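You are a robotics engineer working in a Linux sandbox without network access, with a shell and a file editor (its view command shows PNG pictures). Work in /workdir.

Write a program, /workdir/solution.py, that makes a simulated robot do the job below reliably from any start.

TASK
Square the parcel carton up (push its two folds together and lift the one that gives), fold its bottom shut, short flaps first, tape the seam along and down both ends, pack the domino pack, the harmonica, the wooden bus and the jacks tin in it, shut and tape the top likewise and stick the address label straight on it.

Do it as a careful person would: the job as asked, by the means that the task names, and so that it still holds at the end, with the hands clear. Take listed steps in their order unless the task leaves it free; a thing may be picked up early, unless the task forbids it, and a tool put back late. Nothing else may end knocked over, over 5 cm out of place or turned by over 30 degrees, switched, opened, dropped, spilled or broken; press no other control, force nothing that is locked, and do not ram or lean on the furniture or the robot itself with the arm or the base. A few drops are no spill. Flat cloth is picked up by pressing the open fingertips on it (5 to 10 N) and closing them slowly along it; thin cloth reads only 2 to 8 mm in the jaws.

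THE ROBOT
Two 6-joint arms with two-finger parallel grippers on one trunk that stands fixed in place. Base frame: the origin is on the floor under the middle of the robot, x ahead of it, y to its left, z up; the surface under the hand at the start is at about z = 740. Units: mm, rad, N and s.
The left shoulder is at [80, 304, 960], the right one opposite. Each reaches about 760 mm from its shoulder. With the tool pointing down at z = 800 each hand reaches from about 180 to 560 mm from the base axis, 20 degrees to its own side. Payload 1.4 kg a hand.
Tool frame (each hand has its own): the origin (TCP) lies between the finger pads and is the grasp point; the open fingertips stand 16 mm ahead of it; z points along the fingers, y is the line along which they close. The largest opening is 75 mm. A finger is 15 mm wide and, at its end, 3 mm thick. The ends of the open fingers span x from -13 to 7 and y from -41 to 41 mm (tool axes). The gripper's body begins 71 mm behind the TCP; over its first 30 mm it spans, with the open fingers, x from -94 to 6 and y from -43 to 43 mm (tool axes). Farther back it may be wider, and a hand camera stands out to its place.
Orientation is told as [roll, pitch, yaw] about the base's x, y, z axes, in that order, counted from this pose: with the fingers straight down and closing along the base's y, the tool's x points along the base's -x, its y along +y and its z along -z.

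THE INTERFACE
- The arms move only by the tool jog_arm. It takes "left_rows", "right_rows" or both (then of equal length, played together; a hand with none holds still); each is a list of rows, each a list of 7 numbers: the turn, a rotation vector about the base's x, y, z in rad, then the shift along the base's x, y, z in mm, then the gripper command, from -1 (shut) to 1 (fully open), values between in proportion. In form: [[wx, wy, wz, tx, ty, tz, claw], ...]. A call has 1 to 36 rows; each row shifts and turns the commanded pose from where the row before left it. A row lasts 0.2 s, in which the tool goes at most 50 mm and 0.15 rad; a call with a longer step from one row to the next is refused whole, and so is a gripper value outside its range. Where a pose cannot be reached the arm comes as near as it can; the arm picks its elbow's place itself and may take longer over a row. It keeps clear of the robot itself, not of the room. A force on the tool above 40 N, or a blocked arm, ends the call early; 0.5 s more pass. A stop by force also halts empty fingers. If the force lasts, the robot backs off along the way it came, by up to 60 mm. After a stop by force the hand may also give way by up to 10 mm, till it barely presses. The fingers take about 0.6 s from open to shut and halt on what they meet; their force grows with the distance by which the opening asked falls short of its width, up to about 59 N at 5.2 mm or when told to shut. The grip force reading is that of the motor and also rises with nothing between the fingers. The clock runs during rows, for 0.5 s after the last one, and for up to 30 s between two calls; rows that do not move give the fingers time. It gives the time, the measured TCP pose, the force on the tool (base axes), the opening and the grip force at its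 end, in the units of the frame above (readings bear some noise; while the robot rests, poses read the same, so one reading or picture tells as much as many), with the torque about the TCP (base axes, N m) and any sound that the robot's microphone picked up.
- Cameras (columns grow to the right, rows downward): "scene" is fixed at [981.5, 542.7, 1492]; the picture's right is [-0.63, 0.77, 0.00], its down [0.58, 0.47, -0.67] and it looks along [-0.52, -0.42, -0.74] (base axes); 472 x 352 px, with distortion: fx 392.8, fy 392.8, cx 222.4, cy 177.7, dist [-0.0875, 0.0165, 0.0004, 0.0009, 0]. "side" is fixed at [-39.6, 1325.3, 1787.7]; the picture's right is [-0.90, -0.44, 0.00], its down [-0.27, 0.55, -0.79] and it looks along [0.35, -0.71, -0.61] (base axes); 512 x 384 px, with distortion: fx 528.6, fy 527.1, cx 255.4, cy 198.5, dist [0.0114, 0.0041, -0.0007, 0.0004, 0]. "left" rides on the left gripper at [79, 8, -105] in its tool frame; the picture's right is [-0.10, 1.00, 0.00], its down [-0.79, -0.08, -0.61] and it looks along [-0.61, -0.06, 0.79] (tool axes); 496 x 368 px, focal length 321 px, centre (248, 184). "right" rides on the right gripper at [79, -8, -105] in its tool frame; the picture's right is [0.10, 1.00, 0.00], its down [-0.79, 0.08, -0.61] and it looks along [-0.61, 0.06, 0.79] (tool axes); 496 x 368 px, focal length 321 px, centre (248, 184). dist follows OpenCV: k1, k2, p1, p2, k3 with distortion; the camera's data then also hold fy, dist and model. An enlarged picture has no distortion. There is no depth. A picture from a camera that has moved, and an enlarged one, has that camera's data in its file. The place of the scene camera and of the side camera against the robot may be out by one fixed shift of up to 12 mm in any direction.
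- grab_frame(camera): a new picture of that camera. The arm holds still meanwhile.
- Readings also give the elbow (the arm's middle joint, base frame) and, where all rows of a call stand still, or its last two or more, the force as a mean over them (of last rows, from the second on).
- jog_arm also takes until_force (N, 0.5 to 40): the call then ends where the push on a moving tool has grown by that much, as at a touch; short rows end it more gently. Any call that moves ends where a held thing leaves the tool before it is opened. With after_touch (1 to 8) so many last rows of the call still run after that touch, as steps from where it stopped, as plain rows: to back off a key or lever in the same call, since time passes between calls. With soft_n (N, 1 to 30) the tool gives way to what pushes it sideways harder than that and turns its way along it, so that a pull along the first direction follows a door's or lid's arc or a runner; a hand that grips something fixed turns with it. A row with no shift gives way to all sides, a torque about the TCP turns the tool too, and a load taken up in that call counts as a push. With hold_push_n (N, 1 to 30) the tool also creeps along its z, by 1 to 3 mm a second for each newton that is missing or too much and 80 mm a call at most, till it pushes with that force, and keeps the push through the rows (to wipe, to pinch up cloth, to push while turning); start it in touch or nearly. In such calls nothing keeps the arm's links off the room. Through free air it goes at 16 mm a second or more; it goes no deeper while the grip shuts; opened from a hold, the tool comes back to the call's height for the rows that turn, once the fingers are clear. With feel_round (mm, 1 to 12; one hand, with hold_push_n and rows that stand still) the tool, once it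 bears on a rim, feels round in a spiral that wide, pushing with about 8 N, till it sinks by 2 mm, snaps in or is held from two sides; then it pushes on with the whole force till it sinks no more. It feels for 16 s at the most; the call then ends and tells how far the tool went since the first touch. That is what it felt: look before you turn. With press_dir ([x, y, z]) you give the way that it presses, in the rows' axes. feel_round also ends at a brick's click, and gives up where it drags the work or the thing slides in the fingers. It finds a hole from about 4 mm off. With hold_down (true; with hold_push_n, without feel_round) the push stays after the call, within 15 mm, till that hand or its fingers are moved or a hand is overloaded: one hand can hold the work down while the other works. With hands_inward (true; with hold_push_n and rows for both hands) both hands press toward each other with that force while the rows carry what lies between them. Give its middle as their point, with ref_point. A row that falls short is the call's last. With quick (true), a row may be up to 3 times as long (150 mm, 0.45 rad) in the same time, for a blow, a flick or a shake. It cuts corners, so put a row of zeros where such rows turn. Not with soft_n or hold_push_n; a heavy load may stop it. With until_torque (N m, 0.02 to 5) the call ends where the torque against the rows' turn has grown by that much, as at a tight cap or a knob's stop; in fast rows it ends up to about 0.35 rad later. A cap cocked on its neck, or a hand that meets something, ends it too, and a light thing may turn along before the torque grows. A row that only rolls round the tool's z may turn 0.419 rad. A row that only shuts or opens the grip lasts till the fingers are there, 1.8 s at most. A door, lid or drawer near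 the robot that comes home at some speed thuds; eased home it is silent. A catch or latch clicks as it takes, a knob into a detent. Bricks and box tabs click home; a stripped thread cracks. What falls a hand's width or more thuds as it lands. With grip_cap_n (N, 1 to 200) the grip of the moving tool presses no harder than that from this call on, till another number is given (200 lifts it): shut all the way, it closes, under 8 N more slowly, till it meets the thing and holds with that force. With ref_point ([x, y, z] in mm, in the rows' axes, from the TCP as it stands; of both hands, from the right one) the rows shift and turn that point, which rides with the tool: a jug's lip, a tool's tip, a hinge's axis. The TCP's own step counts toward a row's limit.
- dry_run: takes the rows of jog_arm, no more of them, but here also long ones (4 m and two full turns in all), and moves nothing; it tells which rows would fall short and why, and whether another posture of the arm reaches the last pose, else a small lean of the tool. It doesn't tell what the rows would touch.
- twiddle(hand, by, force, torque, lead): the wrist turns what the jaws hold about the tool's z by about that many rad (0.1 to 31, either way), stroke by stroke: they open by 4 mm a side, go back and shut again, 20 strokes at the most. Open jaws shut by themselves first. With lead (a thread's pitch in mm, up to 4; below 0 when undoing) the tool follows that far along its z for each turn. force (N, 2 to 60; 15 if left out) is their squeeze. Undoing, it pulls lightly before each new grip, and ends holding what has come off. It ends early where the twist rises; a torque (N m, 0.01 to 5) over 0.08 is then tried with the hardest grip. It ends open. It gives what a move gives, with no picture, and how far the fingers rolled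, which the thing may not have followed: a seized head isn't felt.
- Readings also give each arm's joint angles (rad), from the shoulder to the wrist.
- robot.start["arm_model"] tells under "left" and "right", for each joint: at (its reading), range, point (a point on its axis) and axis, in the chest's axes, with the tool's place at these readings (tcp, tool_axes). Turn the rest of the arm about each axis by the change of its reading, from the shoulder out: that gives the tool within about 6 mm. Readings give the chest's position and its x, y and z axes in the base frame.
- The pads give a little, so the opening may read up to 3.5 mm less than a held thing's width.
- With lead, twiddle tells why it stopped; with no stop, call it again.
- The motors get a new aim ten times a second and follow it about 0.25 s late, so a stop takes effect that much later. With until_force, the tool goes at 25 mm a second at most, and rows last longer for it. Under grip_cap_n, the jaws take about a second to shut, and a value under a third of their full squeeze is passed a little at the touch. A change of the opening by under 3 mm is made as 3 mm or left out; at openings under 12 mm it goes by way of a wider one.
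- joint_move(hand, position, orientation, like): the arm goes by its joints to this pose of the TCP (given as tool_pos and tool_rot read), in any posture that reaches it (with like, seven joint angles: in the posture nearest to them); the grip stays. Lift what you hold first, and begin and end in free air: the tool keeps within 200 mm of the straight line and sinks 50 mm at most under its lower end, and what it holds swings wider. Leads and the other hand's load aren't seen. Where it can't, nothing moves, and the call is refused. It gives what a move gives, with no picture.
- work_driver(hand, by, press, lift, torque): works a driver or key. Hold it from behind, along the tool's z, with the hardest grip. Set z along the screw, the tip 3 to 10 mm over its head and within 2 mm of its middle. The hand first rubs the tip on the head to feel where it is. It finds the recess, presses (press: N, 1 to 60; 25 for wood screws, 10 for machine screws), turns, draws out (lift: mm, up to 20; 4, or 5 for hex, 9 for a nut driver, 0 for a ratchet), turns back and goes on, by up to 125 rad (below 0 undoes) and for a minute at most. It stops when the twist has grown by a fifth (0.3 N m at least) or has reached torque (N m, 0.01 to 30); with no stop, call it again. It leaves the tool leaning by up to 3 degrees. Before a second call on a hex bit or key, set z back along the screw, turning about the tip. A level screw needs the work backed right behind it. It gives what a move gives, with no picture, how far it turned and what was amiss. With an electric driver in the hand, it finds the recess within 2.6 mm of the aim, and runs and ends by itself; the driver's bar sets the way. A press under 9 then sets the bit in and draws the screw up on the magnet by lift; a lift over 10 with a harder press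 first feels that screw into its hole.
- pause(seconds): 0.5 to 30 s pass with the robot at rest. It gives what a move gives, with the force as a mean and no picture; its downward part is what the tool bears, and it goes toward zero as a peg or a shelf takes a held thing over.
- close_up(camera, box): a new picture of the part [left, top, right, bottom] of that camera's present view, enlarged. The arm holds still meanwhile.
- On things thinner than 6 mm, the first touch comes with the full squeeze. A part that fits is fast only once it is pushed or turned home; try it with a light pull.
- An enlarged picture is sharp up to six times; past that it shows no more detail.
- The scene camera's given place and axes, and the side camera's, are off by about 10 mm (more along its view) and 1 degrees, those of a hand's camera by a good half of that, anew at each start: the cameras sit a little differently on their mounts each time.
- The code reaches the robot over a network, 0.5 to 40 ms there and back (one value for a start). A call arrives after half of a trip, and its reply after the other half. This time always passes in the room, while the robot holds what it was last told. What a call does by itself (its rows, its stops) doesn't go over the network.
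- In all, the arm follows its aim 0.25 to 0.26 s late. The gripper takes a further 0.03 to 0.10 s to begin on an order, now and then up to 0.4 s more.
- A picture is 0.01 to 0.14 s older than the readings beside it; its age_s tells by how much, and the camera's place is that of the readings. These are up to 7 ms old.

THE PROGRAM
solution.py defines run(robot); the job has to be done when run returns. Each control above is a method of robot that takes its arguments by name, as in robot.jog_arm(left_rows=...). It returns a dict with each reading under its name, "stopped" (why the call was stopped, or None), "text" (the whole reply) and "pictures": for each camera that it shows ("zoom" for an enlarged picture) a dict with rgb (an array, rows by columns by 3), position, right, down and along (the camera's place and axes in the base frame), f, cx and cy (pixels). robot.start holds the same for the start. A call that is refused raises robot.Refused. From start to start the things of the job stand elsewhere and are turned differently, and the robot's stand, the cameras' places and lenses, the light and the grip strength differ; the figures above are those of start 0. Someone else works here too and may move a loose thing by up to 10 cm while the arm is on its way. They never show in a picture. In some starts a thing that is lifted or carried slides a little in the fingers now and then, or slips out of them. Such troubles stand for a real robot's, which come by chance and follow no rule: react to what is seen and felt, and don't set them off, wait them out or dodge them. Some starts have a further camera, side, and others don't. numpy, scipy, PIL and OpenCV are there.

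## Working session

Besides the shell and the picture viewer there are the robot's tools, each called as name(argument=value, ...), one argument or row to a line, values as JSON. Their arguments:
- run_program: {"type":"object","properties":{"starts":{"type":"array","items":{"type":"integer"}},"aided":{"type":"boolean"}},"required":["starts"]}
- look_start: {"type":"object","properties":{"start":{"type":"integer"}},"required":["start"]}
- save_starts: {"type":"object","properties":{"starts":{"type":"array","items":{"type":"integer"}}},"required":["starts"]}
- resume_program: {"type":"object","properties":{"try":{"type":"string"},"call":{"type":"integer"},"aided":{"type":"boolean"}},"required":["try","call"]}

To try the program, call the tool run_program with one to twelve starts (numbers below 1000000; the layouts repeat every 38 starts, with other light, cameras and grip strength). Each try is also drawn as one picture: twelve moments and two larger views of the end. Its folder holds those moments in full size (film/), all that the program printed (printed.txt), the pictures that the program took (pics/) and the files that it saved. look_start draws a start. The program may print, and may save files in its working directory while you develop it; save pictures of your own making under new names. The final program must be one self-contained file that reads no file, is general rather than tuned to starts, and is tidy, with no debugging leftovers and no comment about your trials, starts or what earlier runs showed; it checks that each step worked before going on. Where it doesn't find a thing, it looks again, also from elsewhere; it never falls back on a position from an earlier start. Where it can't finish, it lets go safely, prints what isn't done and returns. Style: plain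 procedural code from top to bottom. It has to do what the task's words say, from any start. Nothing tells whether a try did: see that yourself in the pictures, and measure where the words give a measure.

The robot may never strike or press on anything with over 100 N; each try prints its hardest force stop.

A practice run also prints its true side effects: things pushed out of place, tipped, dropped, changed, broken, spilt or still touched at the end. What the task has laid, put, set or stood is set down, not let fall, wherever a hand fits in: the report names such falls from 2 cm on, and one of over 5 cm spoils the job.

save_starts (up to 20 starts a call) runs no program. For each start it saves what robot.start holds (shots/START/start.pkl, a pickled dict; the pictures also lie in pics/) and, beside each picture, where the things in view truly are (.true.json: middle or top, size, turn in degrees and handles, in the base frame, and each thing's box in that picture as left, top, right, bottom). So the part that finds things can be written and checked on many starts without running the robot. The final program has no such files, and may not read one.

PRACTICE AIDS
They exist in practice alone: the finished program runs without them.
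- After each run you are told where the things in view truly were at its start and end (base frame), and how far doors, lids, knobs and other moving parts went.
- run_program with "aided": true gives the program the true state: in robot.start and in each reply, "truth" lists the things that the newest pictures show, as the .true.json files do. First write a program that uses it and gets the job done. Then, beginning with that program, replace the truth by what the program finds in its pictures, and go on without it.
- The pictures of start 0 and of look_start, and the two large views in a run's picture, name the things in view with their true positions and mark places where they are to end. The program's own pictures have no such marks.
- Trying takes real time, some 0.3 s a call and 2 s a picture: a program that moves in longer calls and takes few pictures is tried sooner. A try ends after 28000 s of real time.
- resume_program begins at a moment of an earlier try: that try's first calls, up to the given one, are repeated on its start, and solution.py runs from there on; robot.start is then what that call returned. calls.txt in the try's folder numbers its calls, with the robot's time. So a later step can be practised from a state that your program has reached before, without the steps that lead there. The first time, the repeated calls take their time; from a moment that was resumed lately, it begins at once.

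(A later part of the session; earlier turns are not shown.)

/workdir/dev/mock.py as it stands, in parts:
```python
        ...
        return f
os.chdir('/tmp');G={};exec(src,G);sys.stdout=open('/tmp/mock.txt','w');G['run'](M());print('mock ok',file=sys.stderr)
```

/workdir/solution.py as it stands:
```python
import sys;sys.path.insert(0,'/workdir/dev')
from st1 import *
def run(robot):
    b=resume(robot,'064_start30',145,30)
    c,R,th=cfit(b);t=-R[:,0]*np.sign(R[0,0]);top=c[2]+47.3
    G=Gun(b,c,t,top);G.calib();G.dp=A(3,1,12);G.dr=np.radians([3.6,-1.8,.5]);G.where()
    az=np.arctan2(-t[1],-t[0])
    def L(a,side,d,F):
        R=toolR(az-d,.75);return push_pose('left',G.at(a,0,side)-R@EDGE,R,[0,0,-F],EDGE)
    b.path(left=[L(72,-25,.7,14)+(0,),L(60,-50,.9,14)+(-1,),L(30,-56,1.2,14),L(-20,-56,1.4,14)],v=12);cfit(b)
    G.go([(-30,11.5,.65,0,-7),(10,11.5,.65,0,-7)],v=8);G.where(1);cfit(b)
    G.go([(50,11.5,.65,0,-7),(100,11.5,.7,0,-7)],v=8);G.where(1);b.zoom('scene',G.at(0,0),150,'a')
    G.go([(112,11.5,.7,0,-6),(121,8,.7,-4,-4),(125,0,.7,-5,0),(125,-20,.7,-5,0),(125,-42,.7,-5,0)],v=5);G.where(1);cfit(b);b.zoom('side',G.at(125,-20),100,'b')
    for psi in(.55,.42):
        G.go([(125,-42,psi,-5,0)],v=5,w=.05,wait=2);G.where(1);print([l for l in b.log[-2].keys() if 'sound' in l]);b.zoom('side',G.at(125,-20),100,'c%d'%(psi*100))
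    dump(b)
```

```bash
cd /workdir; sed -i "s/^os.chdir('\/tmp');G={}/st1.gun_true=lambda b,*a:st1.gun_pred(b)\nos.chdir('\/tmp');G={}/" dev/mock.py; python dev/mock.py
```

```text
  GAP 33 [407.4 -35.1 930.1] [ 396.5  -92.2 1093.7]
  GAP 33 [407.4 -35.1 930.1] [ 310.4 -109.5 1092.6]
mock ok
```

resume_program(
  try="064_start30",
  call=145,
  aided=true,
)

```text
start 30: the program ran to its end; ended at 196 s after 24 calls; force stops 0; side effects: parcel back bottom is still touched; parcel gun is still touched; picture: runs/065_start30/film.png
truly, at the start (base frame, mm): parcel carton middle [455.0, 105.0, 751.0], turned -90.0 degrees; domino pack middle [321.0, 433.0, 763.0], turned -67.0 degrees; parcel carton inside top [415.0, 105.0, 827.0], turned -90.0 degrees; harmonica middle [335.0, 315.0, 759.0], turned -93.0 degrees; wooden bus middle [419.0, -409.0, 764.0], turned 57.0 degrees; jacks tin middle [406.0, 328.0, 763.0], turned -79.0 degrees; address label middle [523.0, 340.0, 824.0], turned -90.0 degrees; parcel carton back bottom flap middle [371.0, -45.0, 760.0], turned to 0.0 degrees (shut 90.0, open 0.0); parcel carton right bottom flap middle [375.0, -80.0, 753.0], turned to -0.0 degrees (shut 90.0, open 0.0); parcel carton front bottom flap middle [371.0, 105.0, 751.0], turned to 0.0 degrees (shut 90.0, open 0.0); parcel carton back wall middle [455.0, -45.0, 760.0], turned to 178.0 degrees (shut 90.0, open 0.0); parcel carton left bottom flap middle [375.0, 140.0, 757.0], turned to 0.0 degrees (shut 90.0, open 0.0); parcel carton right wall middle [455.0, -80.0, 753.0], turned to 2.0 degrees (shut 90.0, open 0.0); packing board middle [455.0, 30.0, 744.0], turned -90.0 degrees; parcel carton left wall middle [455.0, 140.0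, 757.0], turned to 2.0 degrees (shut 90.0, open 0.0); parcel carton back top flap middle [539.0, -45.0, 760.0], turned to 0.0 degrees (shut 90.0, open 0.0)
truly, at the end (base frame, mm): parcel carton middle [443.0, 40.0, 866.0], turned 180.0 degrees; domino pack middle [321.0, 433.0, 763.0], turned -68.0 degrees; parcel carton inside top [443.0, -36.0, 908.0], turned 180.0 degrees; harmonica middle [335.0, 315.0, 759.0], turned -93.0 degrees; wooden bus middle [419.0, -409.0, 764.0], turned 57.0 degrees; jacks tin middle [406.0, 328.0, 763.0], turned -79.0 degrees; address label middle [523.0, 340.0, 824.0], turned -90.0 degrees; parcel carton right bottom flap middle [370.0, -35.0, 907.0], turned to 94.8 degrees (shut 90.0, open 0.0); parcel carton right wall middle [332.0, -36.0, 868.0], turned to 90.4 degrees (shut 90.0, open 0.0); red tape gun middle [286.0, -122.0, 1035.0], turned 10.0 degrees; parcel carton back bottom flap middle [444.0, -74.0, 914.0], turned to 90.7 degrees (shut 90.0, open 0.0); parcel carton front bottom flap middle [443.0, 3.0, 913.0], turned to 90.4 degrees (shut 90.0, open 0.0); parcel carton back wall middle [444.0, -114.0, 870.0], turned to 89.6 degrees (shut 90.0, open 0.0); parcel carton right top flap middle [330.0, -38.0, 788.0], turned to -3.2 degrees (shut 90.0, open 0.0); parcel carton left bottom flap middle [517.0, -37.0, 906.0], turned to 95.5 degrees (shut 90.0, open 0.0); parcel carton back top flap middle [444.0, -120.0, 786.0], turned to -7.6 degrees (shut 90.0, open 0.0)
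truly, parts that move: parcel carton back bottom flap turns from 90 (shut) to 0 (open) degrees: 0 at the start, 0 to 90.7 on the way, 90.7 at the end; parcel carton right bottom flap turns from 90 (shut) to 0 (open) degrees: -0 at the start, -0 to 95 on the way, 94.8 at the end; parcel carton front bottom flap turns from 90 (shut) to 0 (open) degrees: 0 at the start, 0 to 90.5 on the way, 90.4 at the end; parcel carton back wall turns from 90 (shut) to 0 (open) degrees: 178 at the start, 89.6 to 178 on the way, 89.6 at the end; parcel carton left bottom flap turns from 90 (shut) to 0 (open) degrees: 0 at the start, 0 to 95.5 on the way, 95.5 at the end; parcel carton right wall turns from 90 (shut) to 0 (open) degrees: 2 at the start, 2 to 90.4 on the way, 90.4 at the end; parcel carton left wall turns from 90 (shut) to 0 (open) degrees: 2 at the start, 2 to 2 on the way, 2 at the end; parcel carton back top flap turns from 90 (shut) to 0 (open) degrees: 0 at the start, -8.1 to 2.2 on the way, -7.6 at the end
  CARTON [402.3 -93.  870.4] u [98. 20.  0.] w [   0.   -0. -100.] th 88.7 e1 Kb=90 Kt=2 fb=90 lb=94 rb=90 rt=0
  calib [20.9  1.7 19.5] [-1.5  6.1 -1.7]
  [148] ROLLER along -76.5 side -1.5 up 10.4 psi 0.65 roll -0.02 yaw 0.09 F [1.7 0.4 1.5]
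[149] t=181.8      l [358.5 -40.6 928.6] err [-21.4 -43.5  31.6] [-13.4   5.9  -4.2] F [-11.2  -4.6  21.9] w 0.0 40.4
    ! heard: rip
  CARTON [436.8 -38.4 868.1] u [100.  -0.   0.] w [   0.   -2. -100.] th 89.2 e1 Kb=91 Kt=-8 fb=90 lb=94 rb=95 rt=-3
  [152] ROLLER along 0.7 side 7.6 up 8.9 psi 0.66 roll 0.01 yaw 0.03 F [2.1 0.7 4.1]
  [153] TRUE   along -1.6 side 8.6 up 9.2 psi 0.67 roll 0.02 yaw 0.03 F [2.1 0.7 4.1]
  CARTON [437.  -38.1 868.2] u [100.  -0.   0.] w [   0.   -2. -100.] th 89.3 e1 Kb=91 Kt=-8 fb=90 lb=94 rb=95 rt=-3
  [156] ROLLER along 122.7 side 17.2 up -16.3 psi 0.56 roll 0.05 yaw 0.07 F [ 1.1  0.  -3.7]
  [157] TRUE   along 120.8 side 19.4 up -19.5 psi 0.57 roll 0.05 yaw 0.07 F [ 1.1  0.  -3.7]
  [159] ROLLER along 92.8 side 8.3 up -24.6 psi 0.82 roll 0.03 yaw 0.00 F [-0.4  0.2 -3.5]
  [160] TRUE   along 91.1 side 11.8 up -26.4 psi 0.82 roll 0.03 yaw 0.02 F [-0.4  0.2 -3.5]
  CARTON [438.7 -37.9 868.2] u [100.  -1.   0.] w [   0.   -2. -100.] th 89.9 e1 Kb=91 fb=90 ft=19 lb=95 rb=95 rt=-3
  [164] ROLLER along 90.8 side 5.7 up -26.7 psi 0.68 roll 0.01 yaw -0.01 F [-1.7  0.2 -5.7]
  [165] TRUE   along 89.7 side 7.9 up -29.9 psi 0.68 roll 0.02 yaw 0.00 F [-1.7  0.2 -5.7]
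[]
  [167] ROLLER along 88.0 side 2.9 up -25.4 psi 0.56 roll -0.00 yaw -0.02 F [-3.6 -2.   1.1]
  [168] TRUE   along 87.8 side 7.7 up -30.2 psi 0.56 roll 0.02 yaw -0.01 F [-3.6 -2.   1.1]
[]
```

```bash
cd /workdir; ls; ls runs | tail -8; wc -l dev/*.py
```

```text
dev
pics
runs
shots
solution.py
start0
tools
v
058_start30
059_start30
060_start30
061_start30
062_start30
063_start30
064_start30
065_start30
  363 dev/lib.py
   29 dev/mock.py
  312 dev/st1.py
  704 total
```

```bash
cd /workdir; cat dev/lib.py
```

```text
import numpy as np, json, pickle, cv2
from scipy.spatial.transform import Rotation as Rot
np.set_printoptions(precision=1,suppress=True,linewidth=170)
A=lambda *a: np.array(a[0] if len(a)==1 else a,float)
R0=np.diag([-1.,1,-1])
X,Y,Z=np.eye(3)
def unit(v): v=np.asarray(v,float); return v/np.linalg.norm(v)
def rv(w): return Rot.from_rotvec(w).as_matrix()
def logr(R): return Rot.from_matrix(R).as_rotvec()
def Rrpy(rpy): return Rot.from_euler('xyz',rpy).as_matrix()@R0
def rpy_of(R): return Rot.from_matrix(R@R0.T).as_euler('xyz')
def frame(z,x=None,y=None):
    z=unit(z)
    if x is not None:
        x=unit(A(x)-z*(z@A(x))); y=np.cross(z,x)
    else:
        y=unit(A(y)-z*(z@A(y))); x=np.cross(y,z)
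    return np.c_[x,y,z]
BASE={'left':A(60,300,960),'right':A(60,-300,960)}
LO=A(-2.583,-1.536,0.035,-1.536,0.035,-2.059);HI=A(3.019,2.059,3.054,1.536,3.107,2.059)
L2=np.hypot(245,60);B2=np.arctan2(60,245)
def ik(h,p,R):
    """six joint angles and the margin (rad) to the nearest limit"""
    sg=-1 if h=='left' else 1
    w=A(p)-44*R[:,0]-166.3*R[:,2]-BASE[h]
    a=np.arctan2(w[1],w[0]); e=A(np.cos(a),np.sin(a),0); n=A(-e[1],e[0],0)
    z=R[:,2]; ph=np.arctan2(z@e,z[2])
    if ph<-1.0: ph+=2*np.pi
    b=np.arcsin(np.clip(z@n,-1,1))
    r=w@e-20-74*np.sin(ph); hh=w[2]-74*np.cos(ph); D=np.hypot(r,hh)
    c=(D*D-264**2-L2**2)/(2*264*L2)
    el=np.arccos(np.clip(c,-1,1))
    q2=np.arctan2(r,hh)-np.arctan2(L2*np.sin(el),264+L2*np.cos(el))
    q3=el+B2; q4=ph-q2-q3
    Rn=rv(Z*a)@rv(Y*(ph-np.pi))@rv(X*b)@R0
    M=Rn.T@R; roll=np.arctan2(M[1,0],M[0,0])
    q=A(sg*a,q2,q3,q4,np.pi/2-sg*b,sg*roll)
    m=min((q-LO).min(),(HI-q).min(),el-0.25 if c<1 else -0.25-(c-1))
    return q,m
def fk(h,q):
    sg=-1 if h=='left' else 1
    a=sg*q[0]; ph=q[1]+q[2]+q[3]; b=(np.pi/2-q[4])*sg
    e=A(np.cos(a),np.sin(a),0)
    d=lambda t: e*np.sin(t)+Z*np.cos(t)
    sh=BASE[h]+20*e; el=sh+264*d(q[1]); wr=el+L2*d(q[1]+q[2]-B2); w5=wr+74*d(ph)
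    R=rv(Z*a)@rv(Y*(ph-np.pi))@rv(X*b)@R0@rv(Z*sg*q[5])
    return w5+44*R[:,0]+166.3*R[:,2],R,(sh,el,wr,w5)
def cam_in_tool(h):
    s=1 if h=='left' else -1
    return A(79,8*s,-105),np.c_[unit([-0.10*s,1,0]),unit([-0.79,-0.08*s,-0.61]),unit([-0.61,-0.06*s,0.79])]
class Bot:
    def __init__(s,robot):
        s.r=robot;s.s=robot.start;s.cmd={};s.g={};s.truth={};s.n=0;s.log=[]
        s.upd(robot.start)
        for h in BASE: s.sync(h); s.g[h]=float(np.clip(s.s[h+'_grip_width']/37.5-1,-1,1))
    def upd(s,r):
        if 'left_tool_pos' in r: s.s=r
        for t in r.get('truth') or []: s.truth[t['name']]=t
        s.last=r
        s.log.append({k:v for k,v in r.items() if k not in('pictures','text','arm_model')})
        return r
    def pose(s,h): return A(s.s[h+'_tool_pos']),Rrpy(s.s[h+'_tool_rot'])
    def q(s,h): return A(s.s[h+'_joint angles'])[[0,1,3,4,5,6]]
    def sync(s,h): s.cmd[h]=s.pose(h)
    def show(s,tag='',hs=('left','right')):
        r=s.s
        print(f"[{s.n}] t={r['time_s']} {tag}",'STOP' if r['stopped'] else '',end='')
        for h in hs:
            p,R=s.pose(h)
            print('   ',h[0],p,'err',p-s.cmd[h][0],np.degrees(logr(R@s.cmd[h][1].T)),'F',A(r[h+'_force']),'w',r[h+'_grip_width'],r[h+'_gripper_force'])
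        for l in r['text'].split('\n'):
            if not l.startswith(('left_','right_','chest','time_s','left joints','right joints')): print('    !',l[:130]) if 'as much as was asked' not in l else 0
    def call(s,name,**k):
        s.n+=1
        return s.upd(getattr(s.r,name)(**k))
    def path(s,tag='',v=40,w=0.12,wait=0,quiet=False,**k):
        """left=/right=: list of (p,R[,g]) waypoints (same count)"""
        W={h:k.pop(h) for h in list(BASE) if h in k}
        rows={h:[] for h in W};cur={h:s.cmd[h] for h in W};poses={h:[] for h in W}
        for i in range(len(next(iter(W.values())))):
            d={};n=1
            for h in W:
                wp=W[h][i];p=cur[h][0] if wp[0] is None else A(wp[0]);R=cur[h][1] if wp[1] is None else wp[1]
                if len(wp)>2: s.g[h]=wp[2]
                d[h]=(logr(R@cur[h][1].T),p-cur[h][0])
                n=max(n,int(np.ceil(max(np.linalg.norm(d[h][0])/w,np.linalg.norm(d[h][1])/v)-1e-6)))
                m=ik(h,p,R)
                if m[1]<0: print('   UNREACH',h,p,m[0].round(2).tolist(),round(m[1],2))
            for h in W:
                for j in range(1,n+1):
                    rows[h].append([float(x) for x in np.r_[d[h][0]/n,d[h][1]/n,s.g[h]]])
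                    poses[h].append((cur[h][0]+d[h][1]*j/n,rv(d[h][0]*j/n)@cur[h][1]))
                cur[h]=poses[h][-1]
        for h in W:
            rows[h]+=[[0]*6+[float(s.g[h])]]*wait;poses[h]+=[cur[h]]*wait
        N=len(rows[h])
        for i in range(0,N,36):
            r=s.call('jog_arm',**{h+'_rows':rows[h][i:i+36] for h in W},**k)
            for h in W: s.cmd[h]=poses[h][min(i+35,N-1)]
            s.log[-1]['cmd']=dict(s.cmd);s.log[-1]['g']=dict(s.g)
            if 'out of reach' in r['text']:
                s.show(tag+' SHORT',list(W));print([l for l in r['text'].split('\n') if 'out of reach' in l][0][50:330])
                if max(np.linalg.norm(s.pose(h)[0]-s.cmd[h][0]) for h in W)>25: dump(s);raise SystemExit
            if r['stopped']:
                if not quiet or 'until_force' not in k: s.show(tag,list(W))
                for h in W: s.sync(h)
                s.log[-1]['cmd']=dict(s.cmd)
                return r
        if not quiet: s.show(tag,list(W))
        return r
    def go(s,h,p=None,R=None,g=None,**k):
        return s.path(**{h:[(p,R) if g is None else (p,R,g)]},**k)
    def by(s,h,d,**k): return s.go(h,s.cmd[h][0]+A(d),**k)
    def grip(s,h,g,**k): return s.go(h,g=g,wait=k.pop('wait',3),**k)
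    def jm(s,h,p,R,tag=''):
        q,m=ik(h,p,R)
        r=s.call('joint_move',hand=h,position=[float(x) for x in p],orientation=[float(x) for x in rpy_of(R)],like=[float(x) for x in np.insert(q,2,0)])
        s.cmd[h]=(A(p),R);s.log[-1]['cmd']=dict(s.cmd);s.log[-1]['g']=dict(s.g);s.show(tag+' jm',[h]);return r
    def pic(s,c,name=None):
        p=s.call('grab_frame',camera=c)['pictures'][c]
        if name: s.save(p,name)
        return p
    def save(s,p,name):
        cv2.imwrite(name+'.png',p['rgb'][:,:,::-1]);pickle.dump((p,dict(s.truth),s.log[-1],{k:v for k,v in s.s.items() if k!='pictures'}),open(name+'.pkl','wb'))
    def caminfo(s,c):
        if c in BASE:
            p,R=s.pose(c);t,C=cam_in_tool(c);C=R@C
            return dict(position=p+R@t,right=C[:,0],down=C[:,1],along=C[:,2],f=321.4,cx=248,cy=184,size=(496,368))
        return s.fixed[c]
    def zoom(s,c,P,rad,name=None):
        k=s.caminfo(c);d=A(P)-k['position'];zz=d@k['along']
        u=k['cx']+k['f']*(d@k['right'])/zz;v=k['cy']+k['f']*(d@k['down'])/zz
        W,H=k['size'] if 'size' in k else k['rgb'].shape[1::-1]
        hh=min(k['f']*rad/zz,H/2);ww=hh*W/H
        u=np.clip(u,ww,W-ww);v=np.clip(v,hh,H-hh)
        p=s.call('close_up',camera=c,box=[int(u-ww),int(v-hh),int(u+ww),int(v+hh)])['pictures']['zoom']
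        if name: s.save(p,name)
        return p
def look_pose(h,target,dist,az,el,uv=(248,110),roll=0):
    """tool pose that has the target at pixel uv, seen from direction (az,el) in degrees"""
    az,el=np.radians([az,el]);d=A(np.cos(az)*np.cos(el),np.sin(az)*np.cos(el),-np.sin(el))
    t,C=cam_in_tool(h);ray=unit(C@A((uv[0]-248)/321.4,(uv[1]-184)/321.4,1))
    F1=frame(ray,y=Y);F2=frame(d,y=A(-np.sin(az),np.cos(az),0))
    R=rv(d*roll)@F2@F1.T
    return A(target)-d*dist-R@t,R
def start(robot,s0=None):
    b=Bot(robot)
    src=robot.start if s0 is None else pickle.load(open(f'/workdir/shots/{s0}/start.pkl','rb'))
    b.fixed={c:src['pictures'][c] for c in('scene','side') if c in src['pictures']}
    return b
def tr(b,cams=('scene',),tag=''):
    if cams: b.truth={}
    for c in cams: b.pic(c)
    o=[]
    for n,t in b.truth.items():
        if 'carton' in n:
            n=n.replace('parcel carton','').strip()
            if 'now' in t: o.append(''.join(w[0] for w in n.replace('back','K').split())+f"={t['now']:.0f}")
            elif 'centre' in t: o.append(f"C{t['centre']} yaw{t['yaw']} tilt{t['tilt']}")
    print('  TRUTH',tag,'; '.join(sorted(o)))
def touch(b,h,d,f=5,**k):
    r=b.by(h,d,v=5,until_force=f,**k);return b.pose(h)[0]

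def correct(b,des,k=1.0,**kw):
    """move the command so that the measured pose nears the desired one; des={hand:(p,R)}"""
    W={}
    for h,(p,R) in des.items():
        pm,Rm=b.pose(h);pc,Rc=b.cmd[h]
        W[h]=[(pc+k*(A(p)-pm),rv(k*logr(R@Rm.T))@Rc)]
    return b.path(**W,**kw)
def hand_cloud(h,w=0):
    P=[]
    for z,x0,t in((16,-5,3),(8,-12,4),(0,-19,6),(-10,-28,8),(-22,-39,13),(-35,-52,19),(-48,-72,25),(-57,-94,25),(-68,-94,25)):
        for x in np.linspace(x0,6,2+int((6-x0)/14)):
            for s in(-1,1):
                P+=[(x,s*w/2,z),(x,s*(w/2+t),z)]
    nf=len(P)
    for z in(-70,-90):
        for x in np.linspace(-94,6,6):
            for y in np.linspace(-45,45,5): P.append((x,y,z))
    for z in(-110,-135,-160,-190):
        for a in np.arange(0,6.28,.785): P.append((-44+29*np.cos(a),29*np.sin(a),z))
    P+=[(-85,y,-113) for y in(-15,15)]
    s=1 if h=='left' else -1
    P+=[(x,6*s,-127) for x in(0,20,40,60)]
    P+=[(88+dx,8*s+dy,-122+dz) for dx,dz in((-16,0),(16,0),(0,-16),(0,16)) for dy in(-14,14)]
    return A(P)
def arm_cloud(h,p,R):
    q,m=ik(h,p,R);_,_,(sh,el,wr,w5)=fk(h,q)
    d=unit(w5-wr);e=unit((w5-BASE[h])*[1,1,0]);n=np.cross(Z,e);o=np.cross(d,n)
    S=[(w5+o*t,30) for t in(0,25,50)]+[(wr,38),((wr+w5)/2+o*30,32)]+[(el+(wr-el)*t,36) for t in np.linspace(0,.9,6)]+[(sh+(el-sh)*t,40) for t in np.linspace(.3,1,4)]
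    return A([c for c,r in S]),A([r for c,r in S])
def boxdist(P,c,R,half):
    if len(half)==2:
        d=(P-c)@R;d=np.c_[np.hypot(d[:,0],d[:,1])-half[0],np.abs(d[:,2])-half[1]]
        return np.linalg.norm(np.maximum(d,0),axis=1)+np.minimum(d.max(1),0)
    d=np.abs((P-c)@R)-half
    return np.linalg.norm(np.maximum(d,0),axis=1)+np.minimum(d.max(1),0)
def obstacles(T):
    O={}
    for n,t in T.items():
        if 'centre' in t and 'size' in t and 'carton' not in n and 'gun' not in n:
            O[n]=(A(t['centre']),rv(Z*np.radians(t['yaw'])),A(t['size'])/2+[0,0,.5])
    if 'red tape gun' in T:
        t=T['red tape gun'];R=rv(Z*np.radians(t['yaw']));c=A(t['centre'])
        O['roll']=(c+R@A(30,12,0),R,A(50,29));O['handle']=(c+R@A(-93,-18,0),R,A(61,13,17));O['roller']=(c+R@A(120,-40,0),R,A(34,24,27))
    return O
def clear(h,p,R,O,w=0):
    P=p+hand_cloud(h,w)@R.T;C,r=arm_cloud(h,p,R)
    return {n:round(float(min(boxdist(P,*o).min(),(boxdist(C,*o)-r).min()))) for n,o in O.items()}
def alltruth(s):
    import glob
    T={}
    for f in glob.glob(f'/workdir/shots/{s}/pics/*.true.json'):
        for t in json.load(open(f))['things']: T[t['name']]=t
    if 'red tape gun' not in T: T['red tape gun']=dict(centre=list(A(T['packing board']['centre'])+[-15,-301,34]),yaw=2,size=[307,125,58])
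    return T
TIP=A(0,0,16)

def jac(h,q):
    p,R,_=fk(h,q);J=np.zeros((6,6))
    for i in range(6):
        d=np.zeros(6);d[i]=1e-5;p2,R2,_=fk(h,q+d);J[:3,i]=(p2-p)/1e-2;J[3:,i]=logr(R2@R.T)/1e-5
    return J
def dump(b): pickle.dump(b.log,open('log.pkl','wb'))
KP=A(250,220,220,11,12,9.5)
def push_pose(h,p,R,F,at=TIP):
    """command pose that makes the tool at (p,R) exert force F at the tool point at"""
    q=ik(h,p,R)[0];F=A(F);w=np.r_[F,np.cross(R@at/1000,F)]
    return fk(h,q+jac(h,q).T@w/KP)[:2]
def tip(b,h): p,R=b.pose(h);return p+R@TIP
def at_tip(t,R): return A(t)-R@TIP,R
def ang(b):
    T={t['name']:t for t in b.s['truth']}
    for k in('left wall','right wall'):
        if 'parcel carton '+k in T: return T['parcel carton '+k]['now']
    if 'parcel carton back wall' in T: return 180-T['parcel carton back wall']['now']
def resume(robot,run,call,s0):
    b=start(robot,s0);L=pickle.load(open(f'/workdir/runs/{run}/log.pkl','rb'))
    off=int(open(f'/workdir/runs/{run}/off.txt').read()) if __import__('os').path.exists(f'/workdir/runs/{run}/off.txt') else 0
    for e in L[:call-off+1][::-1]:
        if 'cmd' in e: b.cmd=dict(e['cmd']);b.g=dict(e.get('g',b.g));break
    open('off.txt','w').write(str(call));b.n=call;b.log[0]['cmd']=dict(b.cmd);b.log[0]['g']=dict(b.g)
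    return b

def fl(b,*n):
    T={t['name']:t for t in b.s['truth']}
    return [T.get('parcel carton '+k,{}).get('now') for k in n]
_HC={}
def hand_cloud(h,w=0):
    if (h,w) in _HC: return _HC[h,w]
    P=[];zz=[-68,-57,-48,-35,-22,-10,0,8,16];x0=[-94,-94,-72,-52,-39,-28,-19,-12,-5];tt=[25,25,25,19,13,8,6,4,3]
    for z in np.arange(16,-69,-4.):
        a=np.interp(z,zz,x0);t=np.interp(z,zz,tt)
        for x in np.linspace(a,6,2+int((6-a)/6)):
            for s in(-1,1): P+=[(x,s*w/2,z),(x,s*(w/2+t),z)]
    for z in(-70,-80,-90):
        for x in np.linspace(-94,6,14):
            for y in np.linspace(-45,45,12):
                if z==-70 or abs(y)==45 or x in(-94,6): P.append((x,y,z))
    for z in np.arange(-95,-195,-8):
        for a in np.arange(0,6.28,.4): P.append((-44+29*np.cos(a),29*np.sin(a),z))
    P+=[(-85,y,-113) for y in(-15,0,15)]
    s=1 if h=='left' else -1
    P+=[(x,6*s+dy,-127+dz) for x in range(-10,75,6) for dy,dz in((0,6),(6,0),(-6,0))]
    P+=[(88+dx*16*np.cos(.65)+dz*16*np.sin(.65),8*s+dy,-122+dx*16*np.sin(.65)-dz*16*np.cos(.65)) for dx in(-1,0,1) for dz in(-1,0,1) for dy in(-14,0,14)]
    _HC[h,w]=A(P);return _HC[h,w]
def carton(c,R,up=(0,0,0,0),down=(0,0,0,0)):
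    """panels of the square carton; R columns: long way, across, tube axis (up end); flap angles (deg): u+,u-,v+,v-"""
    O={};c=A(c)
    for i,(n,hw,d,L) in enumerate(((X,110,41,150),(-X,110,41,150),(Y,75,45.5,220),(-Y,75,45.5,220))):
        t=np.cross(Z,n);nm=('u+','u-','v+','v-')[i]
        O['w'+nm]=(c+R@(n*(hw+1.75)),R@np.c_[n,t,Z],A(1.75,L/2,d))
        for s,ang_,tag in((1,up,'U'),(-1,down,'D')):
            a=np.radians(ang_[i]);e=s*Z*np.cos(a)-n*np.sin(a);o=n*np.cos(a)+s*Z*np.sin(a)
            O[tag+nm]=(c+R@(n*hw+s*Z*d+e*38+o*1.75),R@np.c_[o,t,e],A(1.75,L/2-3,38))
    return O
BODY={'body':(A(0,0,900),np.eye(3),A(150,400,20))}
def worst(h,p,R,O,w=0,n=3):
    c=clear(h,p,R,O,w);return sorted(c.items(),key=lambda k:k[1])[:n]
def arms_gap(pl,Rl,pr,Rr,wl=0,wr=0):
    from scipy.spatial import cKDTree
    a=pl+hand_cloud('left',wl)@Rl.T;c=pr+hand_cloud('right',wr)@Rr.T
    Ca,ra=arm_cloud('left',pl,Rl);Cc,rc=arm_cloud('right',pr,Rr)
    ta,tc=cKDTree(a),cKDTree(c)
    return round(min(ta.query(c)[0].min(),(ta.query(Cc)[0]-rc).min(),(tc.query(Ca)[0]-ra).min(),(np.linalg.norm(Ca[:,None]-Cc,axis=2)-ra[:,None]-rc).min()))
def project(k,P):
    d=A(P)-k['position'];z=d@A(k['along']);x=d@A(k['right'])/z;y=d@A(k['down'])/z
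    if k.get('dist') is not None:
        k1,k2,p1,p2,k3=k['dist'];r=x*x+y*y;g=1+k1*r+k2*r*r+k3*r**3
        x,y=x*g+2*p1*x*y+p2*(r+2*x*x),y*g+p1*(r+2*y*y)+2*p2*x*y
    return np.stack([k['cx']+k['f']*x,k['cy']+k.get('fy',k['f'])*y],-1)
def ortho(k,o,ex,ey,w,h,s=2,grid=20):
    """picture resampled on the plane o+a*ex+b*ey (a to the right, b up), centred on o"""
    a,b_=np.meshgrid(np.arange(-w/2,w/2,1/s),np.arange(h/2,-h/2,-1/s))
    uv=project(k,A(o)+a[...,None]*A(ex)+b_[...,None]*A(ey)).astype('f4')
    im=cv2.remap(k['rgb'][:,:,::-1].copy(),uv[...,0],uv[...,1],cv2.INTER_CUBIC)
    if grid:
        for g in np.arange(-400,401,grid):
            for g2 in np.arange(-400,401,grid):
                cv2.circle(im,(int((g+w/2)*s),int((h/2-g2)*s)),3 if g==0==g2 else 1,(255,255,0) if g%100 or g2%100 else (255,0,255),-1)
    return im
ROLLER=A(142,-51,0);RR_=11.5
def gun_R(t,psi):
    h=t*np.sin(psi)+Z*np.cos(psi);zg=np.cross(Z,t);return np.c_[-h,np.cross(zg,-h),zg]
def gun_tool(P,Rg,beta,gx=-55):
    """tool pose that has the roller centre at P"""
    return A(P)+Rg@(A(gx,-21,0)-ROLLER),Rg@Rrpy([0,-beta,0])
def gun_boxes(P,Rg):
    c=A(P)-Rg@ROLLER
    return {'roll':(c+Rg@A(34,9,0),Rg,A(54,29)),'handle':(c+Rg@A(-92,-21,0),Rg,A(62,12,17)),'roller':(A(P),Rg,A(13,29)),'nose':(c+Rg@A(110,-35,0),Rg,A(40,25,29))}
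def gunT(b,cam='scene'):
    if cam: b.pic(cam)
    T=b.truth['red tape gun'];print('  GUN',T['centre'],T['yaw'],T['tilt'],T['handles']);return A(T['centre']),rv(Z*np.radians(T['yaw']))
def grasp_R(Rg,beta,flip): return Rg@Rrpy([0,-beta,0])@rv(Z*np.pi*flip)
def turn_path(R1,R2,h,p,n=6):
    """orientations from R1 to R2 by way of the joints"""
    q1,q2=ik(h,p,R1)[0],ik(h,p,R2)[0]
    return [(p,fk(h,q1+(q2-q1)*i/n)[1]) for i in range(1,n+1)]
# ---- carton model: c centre, R columns u (to left wall), v (front->back), w=u x v (points to the TOP end), th shear
def cpoints(c,R,th):
    u,v,w=R.T;e=-u*np.cos(th)+v*np.sin(th)
    W={'front':(c-76.75*e,45.5),'back':(c+76.75*e,45.5),'left':(c+111.75*u,41),'right':(c-111.75*u,41)}
    P={}
    for n,(p,d) in W.items():
        P[n+' wall']=p;P[n+' top flap']=p+d*w;P[n+' bottom flap']=p-d*w
    return P
def cfit(b,cams=('scene','side'),guess=None,quiet=False):
    from scipy.optimize import least_squares
    T={}
    for cam in cams:
        if cam in b.fixed or cam in BASE:
            b.pic(cam);T.update({t['name']:t for t in b.last['truth']})
    if not cams: T={t['name']:t for t in b.s['truth']}
    obs={};now={}
    for n,t in T.items():
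        if n=='parcel carton': obs['front wall']=A(t['centre'])
        elif n.startswith('parcel carton ') and 'now' in t:
            n=n[14:];obs[n]=A(t['pivot'] if 'flap' in n else t['centre']);now[n]=t['now']
    th=None
    for k in('left wall','right wall','back wall'):
        if k in now: th=np.radians(now[k] if k!='back wall' else 180-now[k])
    M=cpoints(np.zeros(3),np.eye(3),th if th else np.pi/2);ks=list(obs)
    a=A([M[k] for k in ks]);o=A([obs[k] for k in ks])
    R=Rot.align_vectors(o-o.mean(0),a-a.mean(0))[0].as_matrix();c=o.mean(0)-R@a.mean(0)
    err=np.abs(a@R.T+c-o).max()
    if not quiet: print('  CARTON',c,'u',(R[:,0]*100).round(),'w',(R[:,2]*100).round(),'th',None if th is None else round(np.degrees(th),1),'e%.0f'%err,' '.join(''.join(w[0] for w in k.replace('back','K').split())[:2]+'=%.0f'%v for k,v in sorted(now.items()) if 'flap' in k))
    b.now=now
    return c,R,th
_at=alltruth
def alltruth(s):
    import glob
    T={}
    for f in glob.glob(f'/workdir/shots/{s}/pics/*.true.json'):
        for t in json.load(open(f))['things']: T[t['name']]=t
    if 'packing board' not in T:
        if 'label feeder' in T: c=A(T['label feeder']['centre'])-[101,310,0]
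        elif 'red tape gun' in T: c=A(T['red tape gun']['centre'])+[15,301,0]
        else: c=A(T['parcel carton']['centre'])-[0,75,0]
        T['packing board']=dict(centre=[c[0],c[1],744],size=[920,360,9],yaw=-90)
    c=A(T['packing board']['centre'])
    if 'red tape gun' not in T: T['red tape gun']=dict(centre=list(c+[-15,-301,34]),yaw=2,size=[307,125,58])
    return T
```

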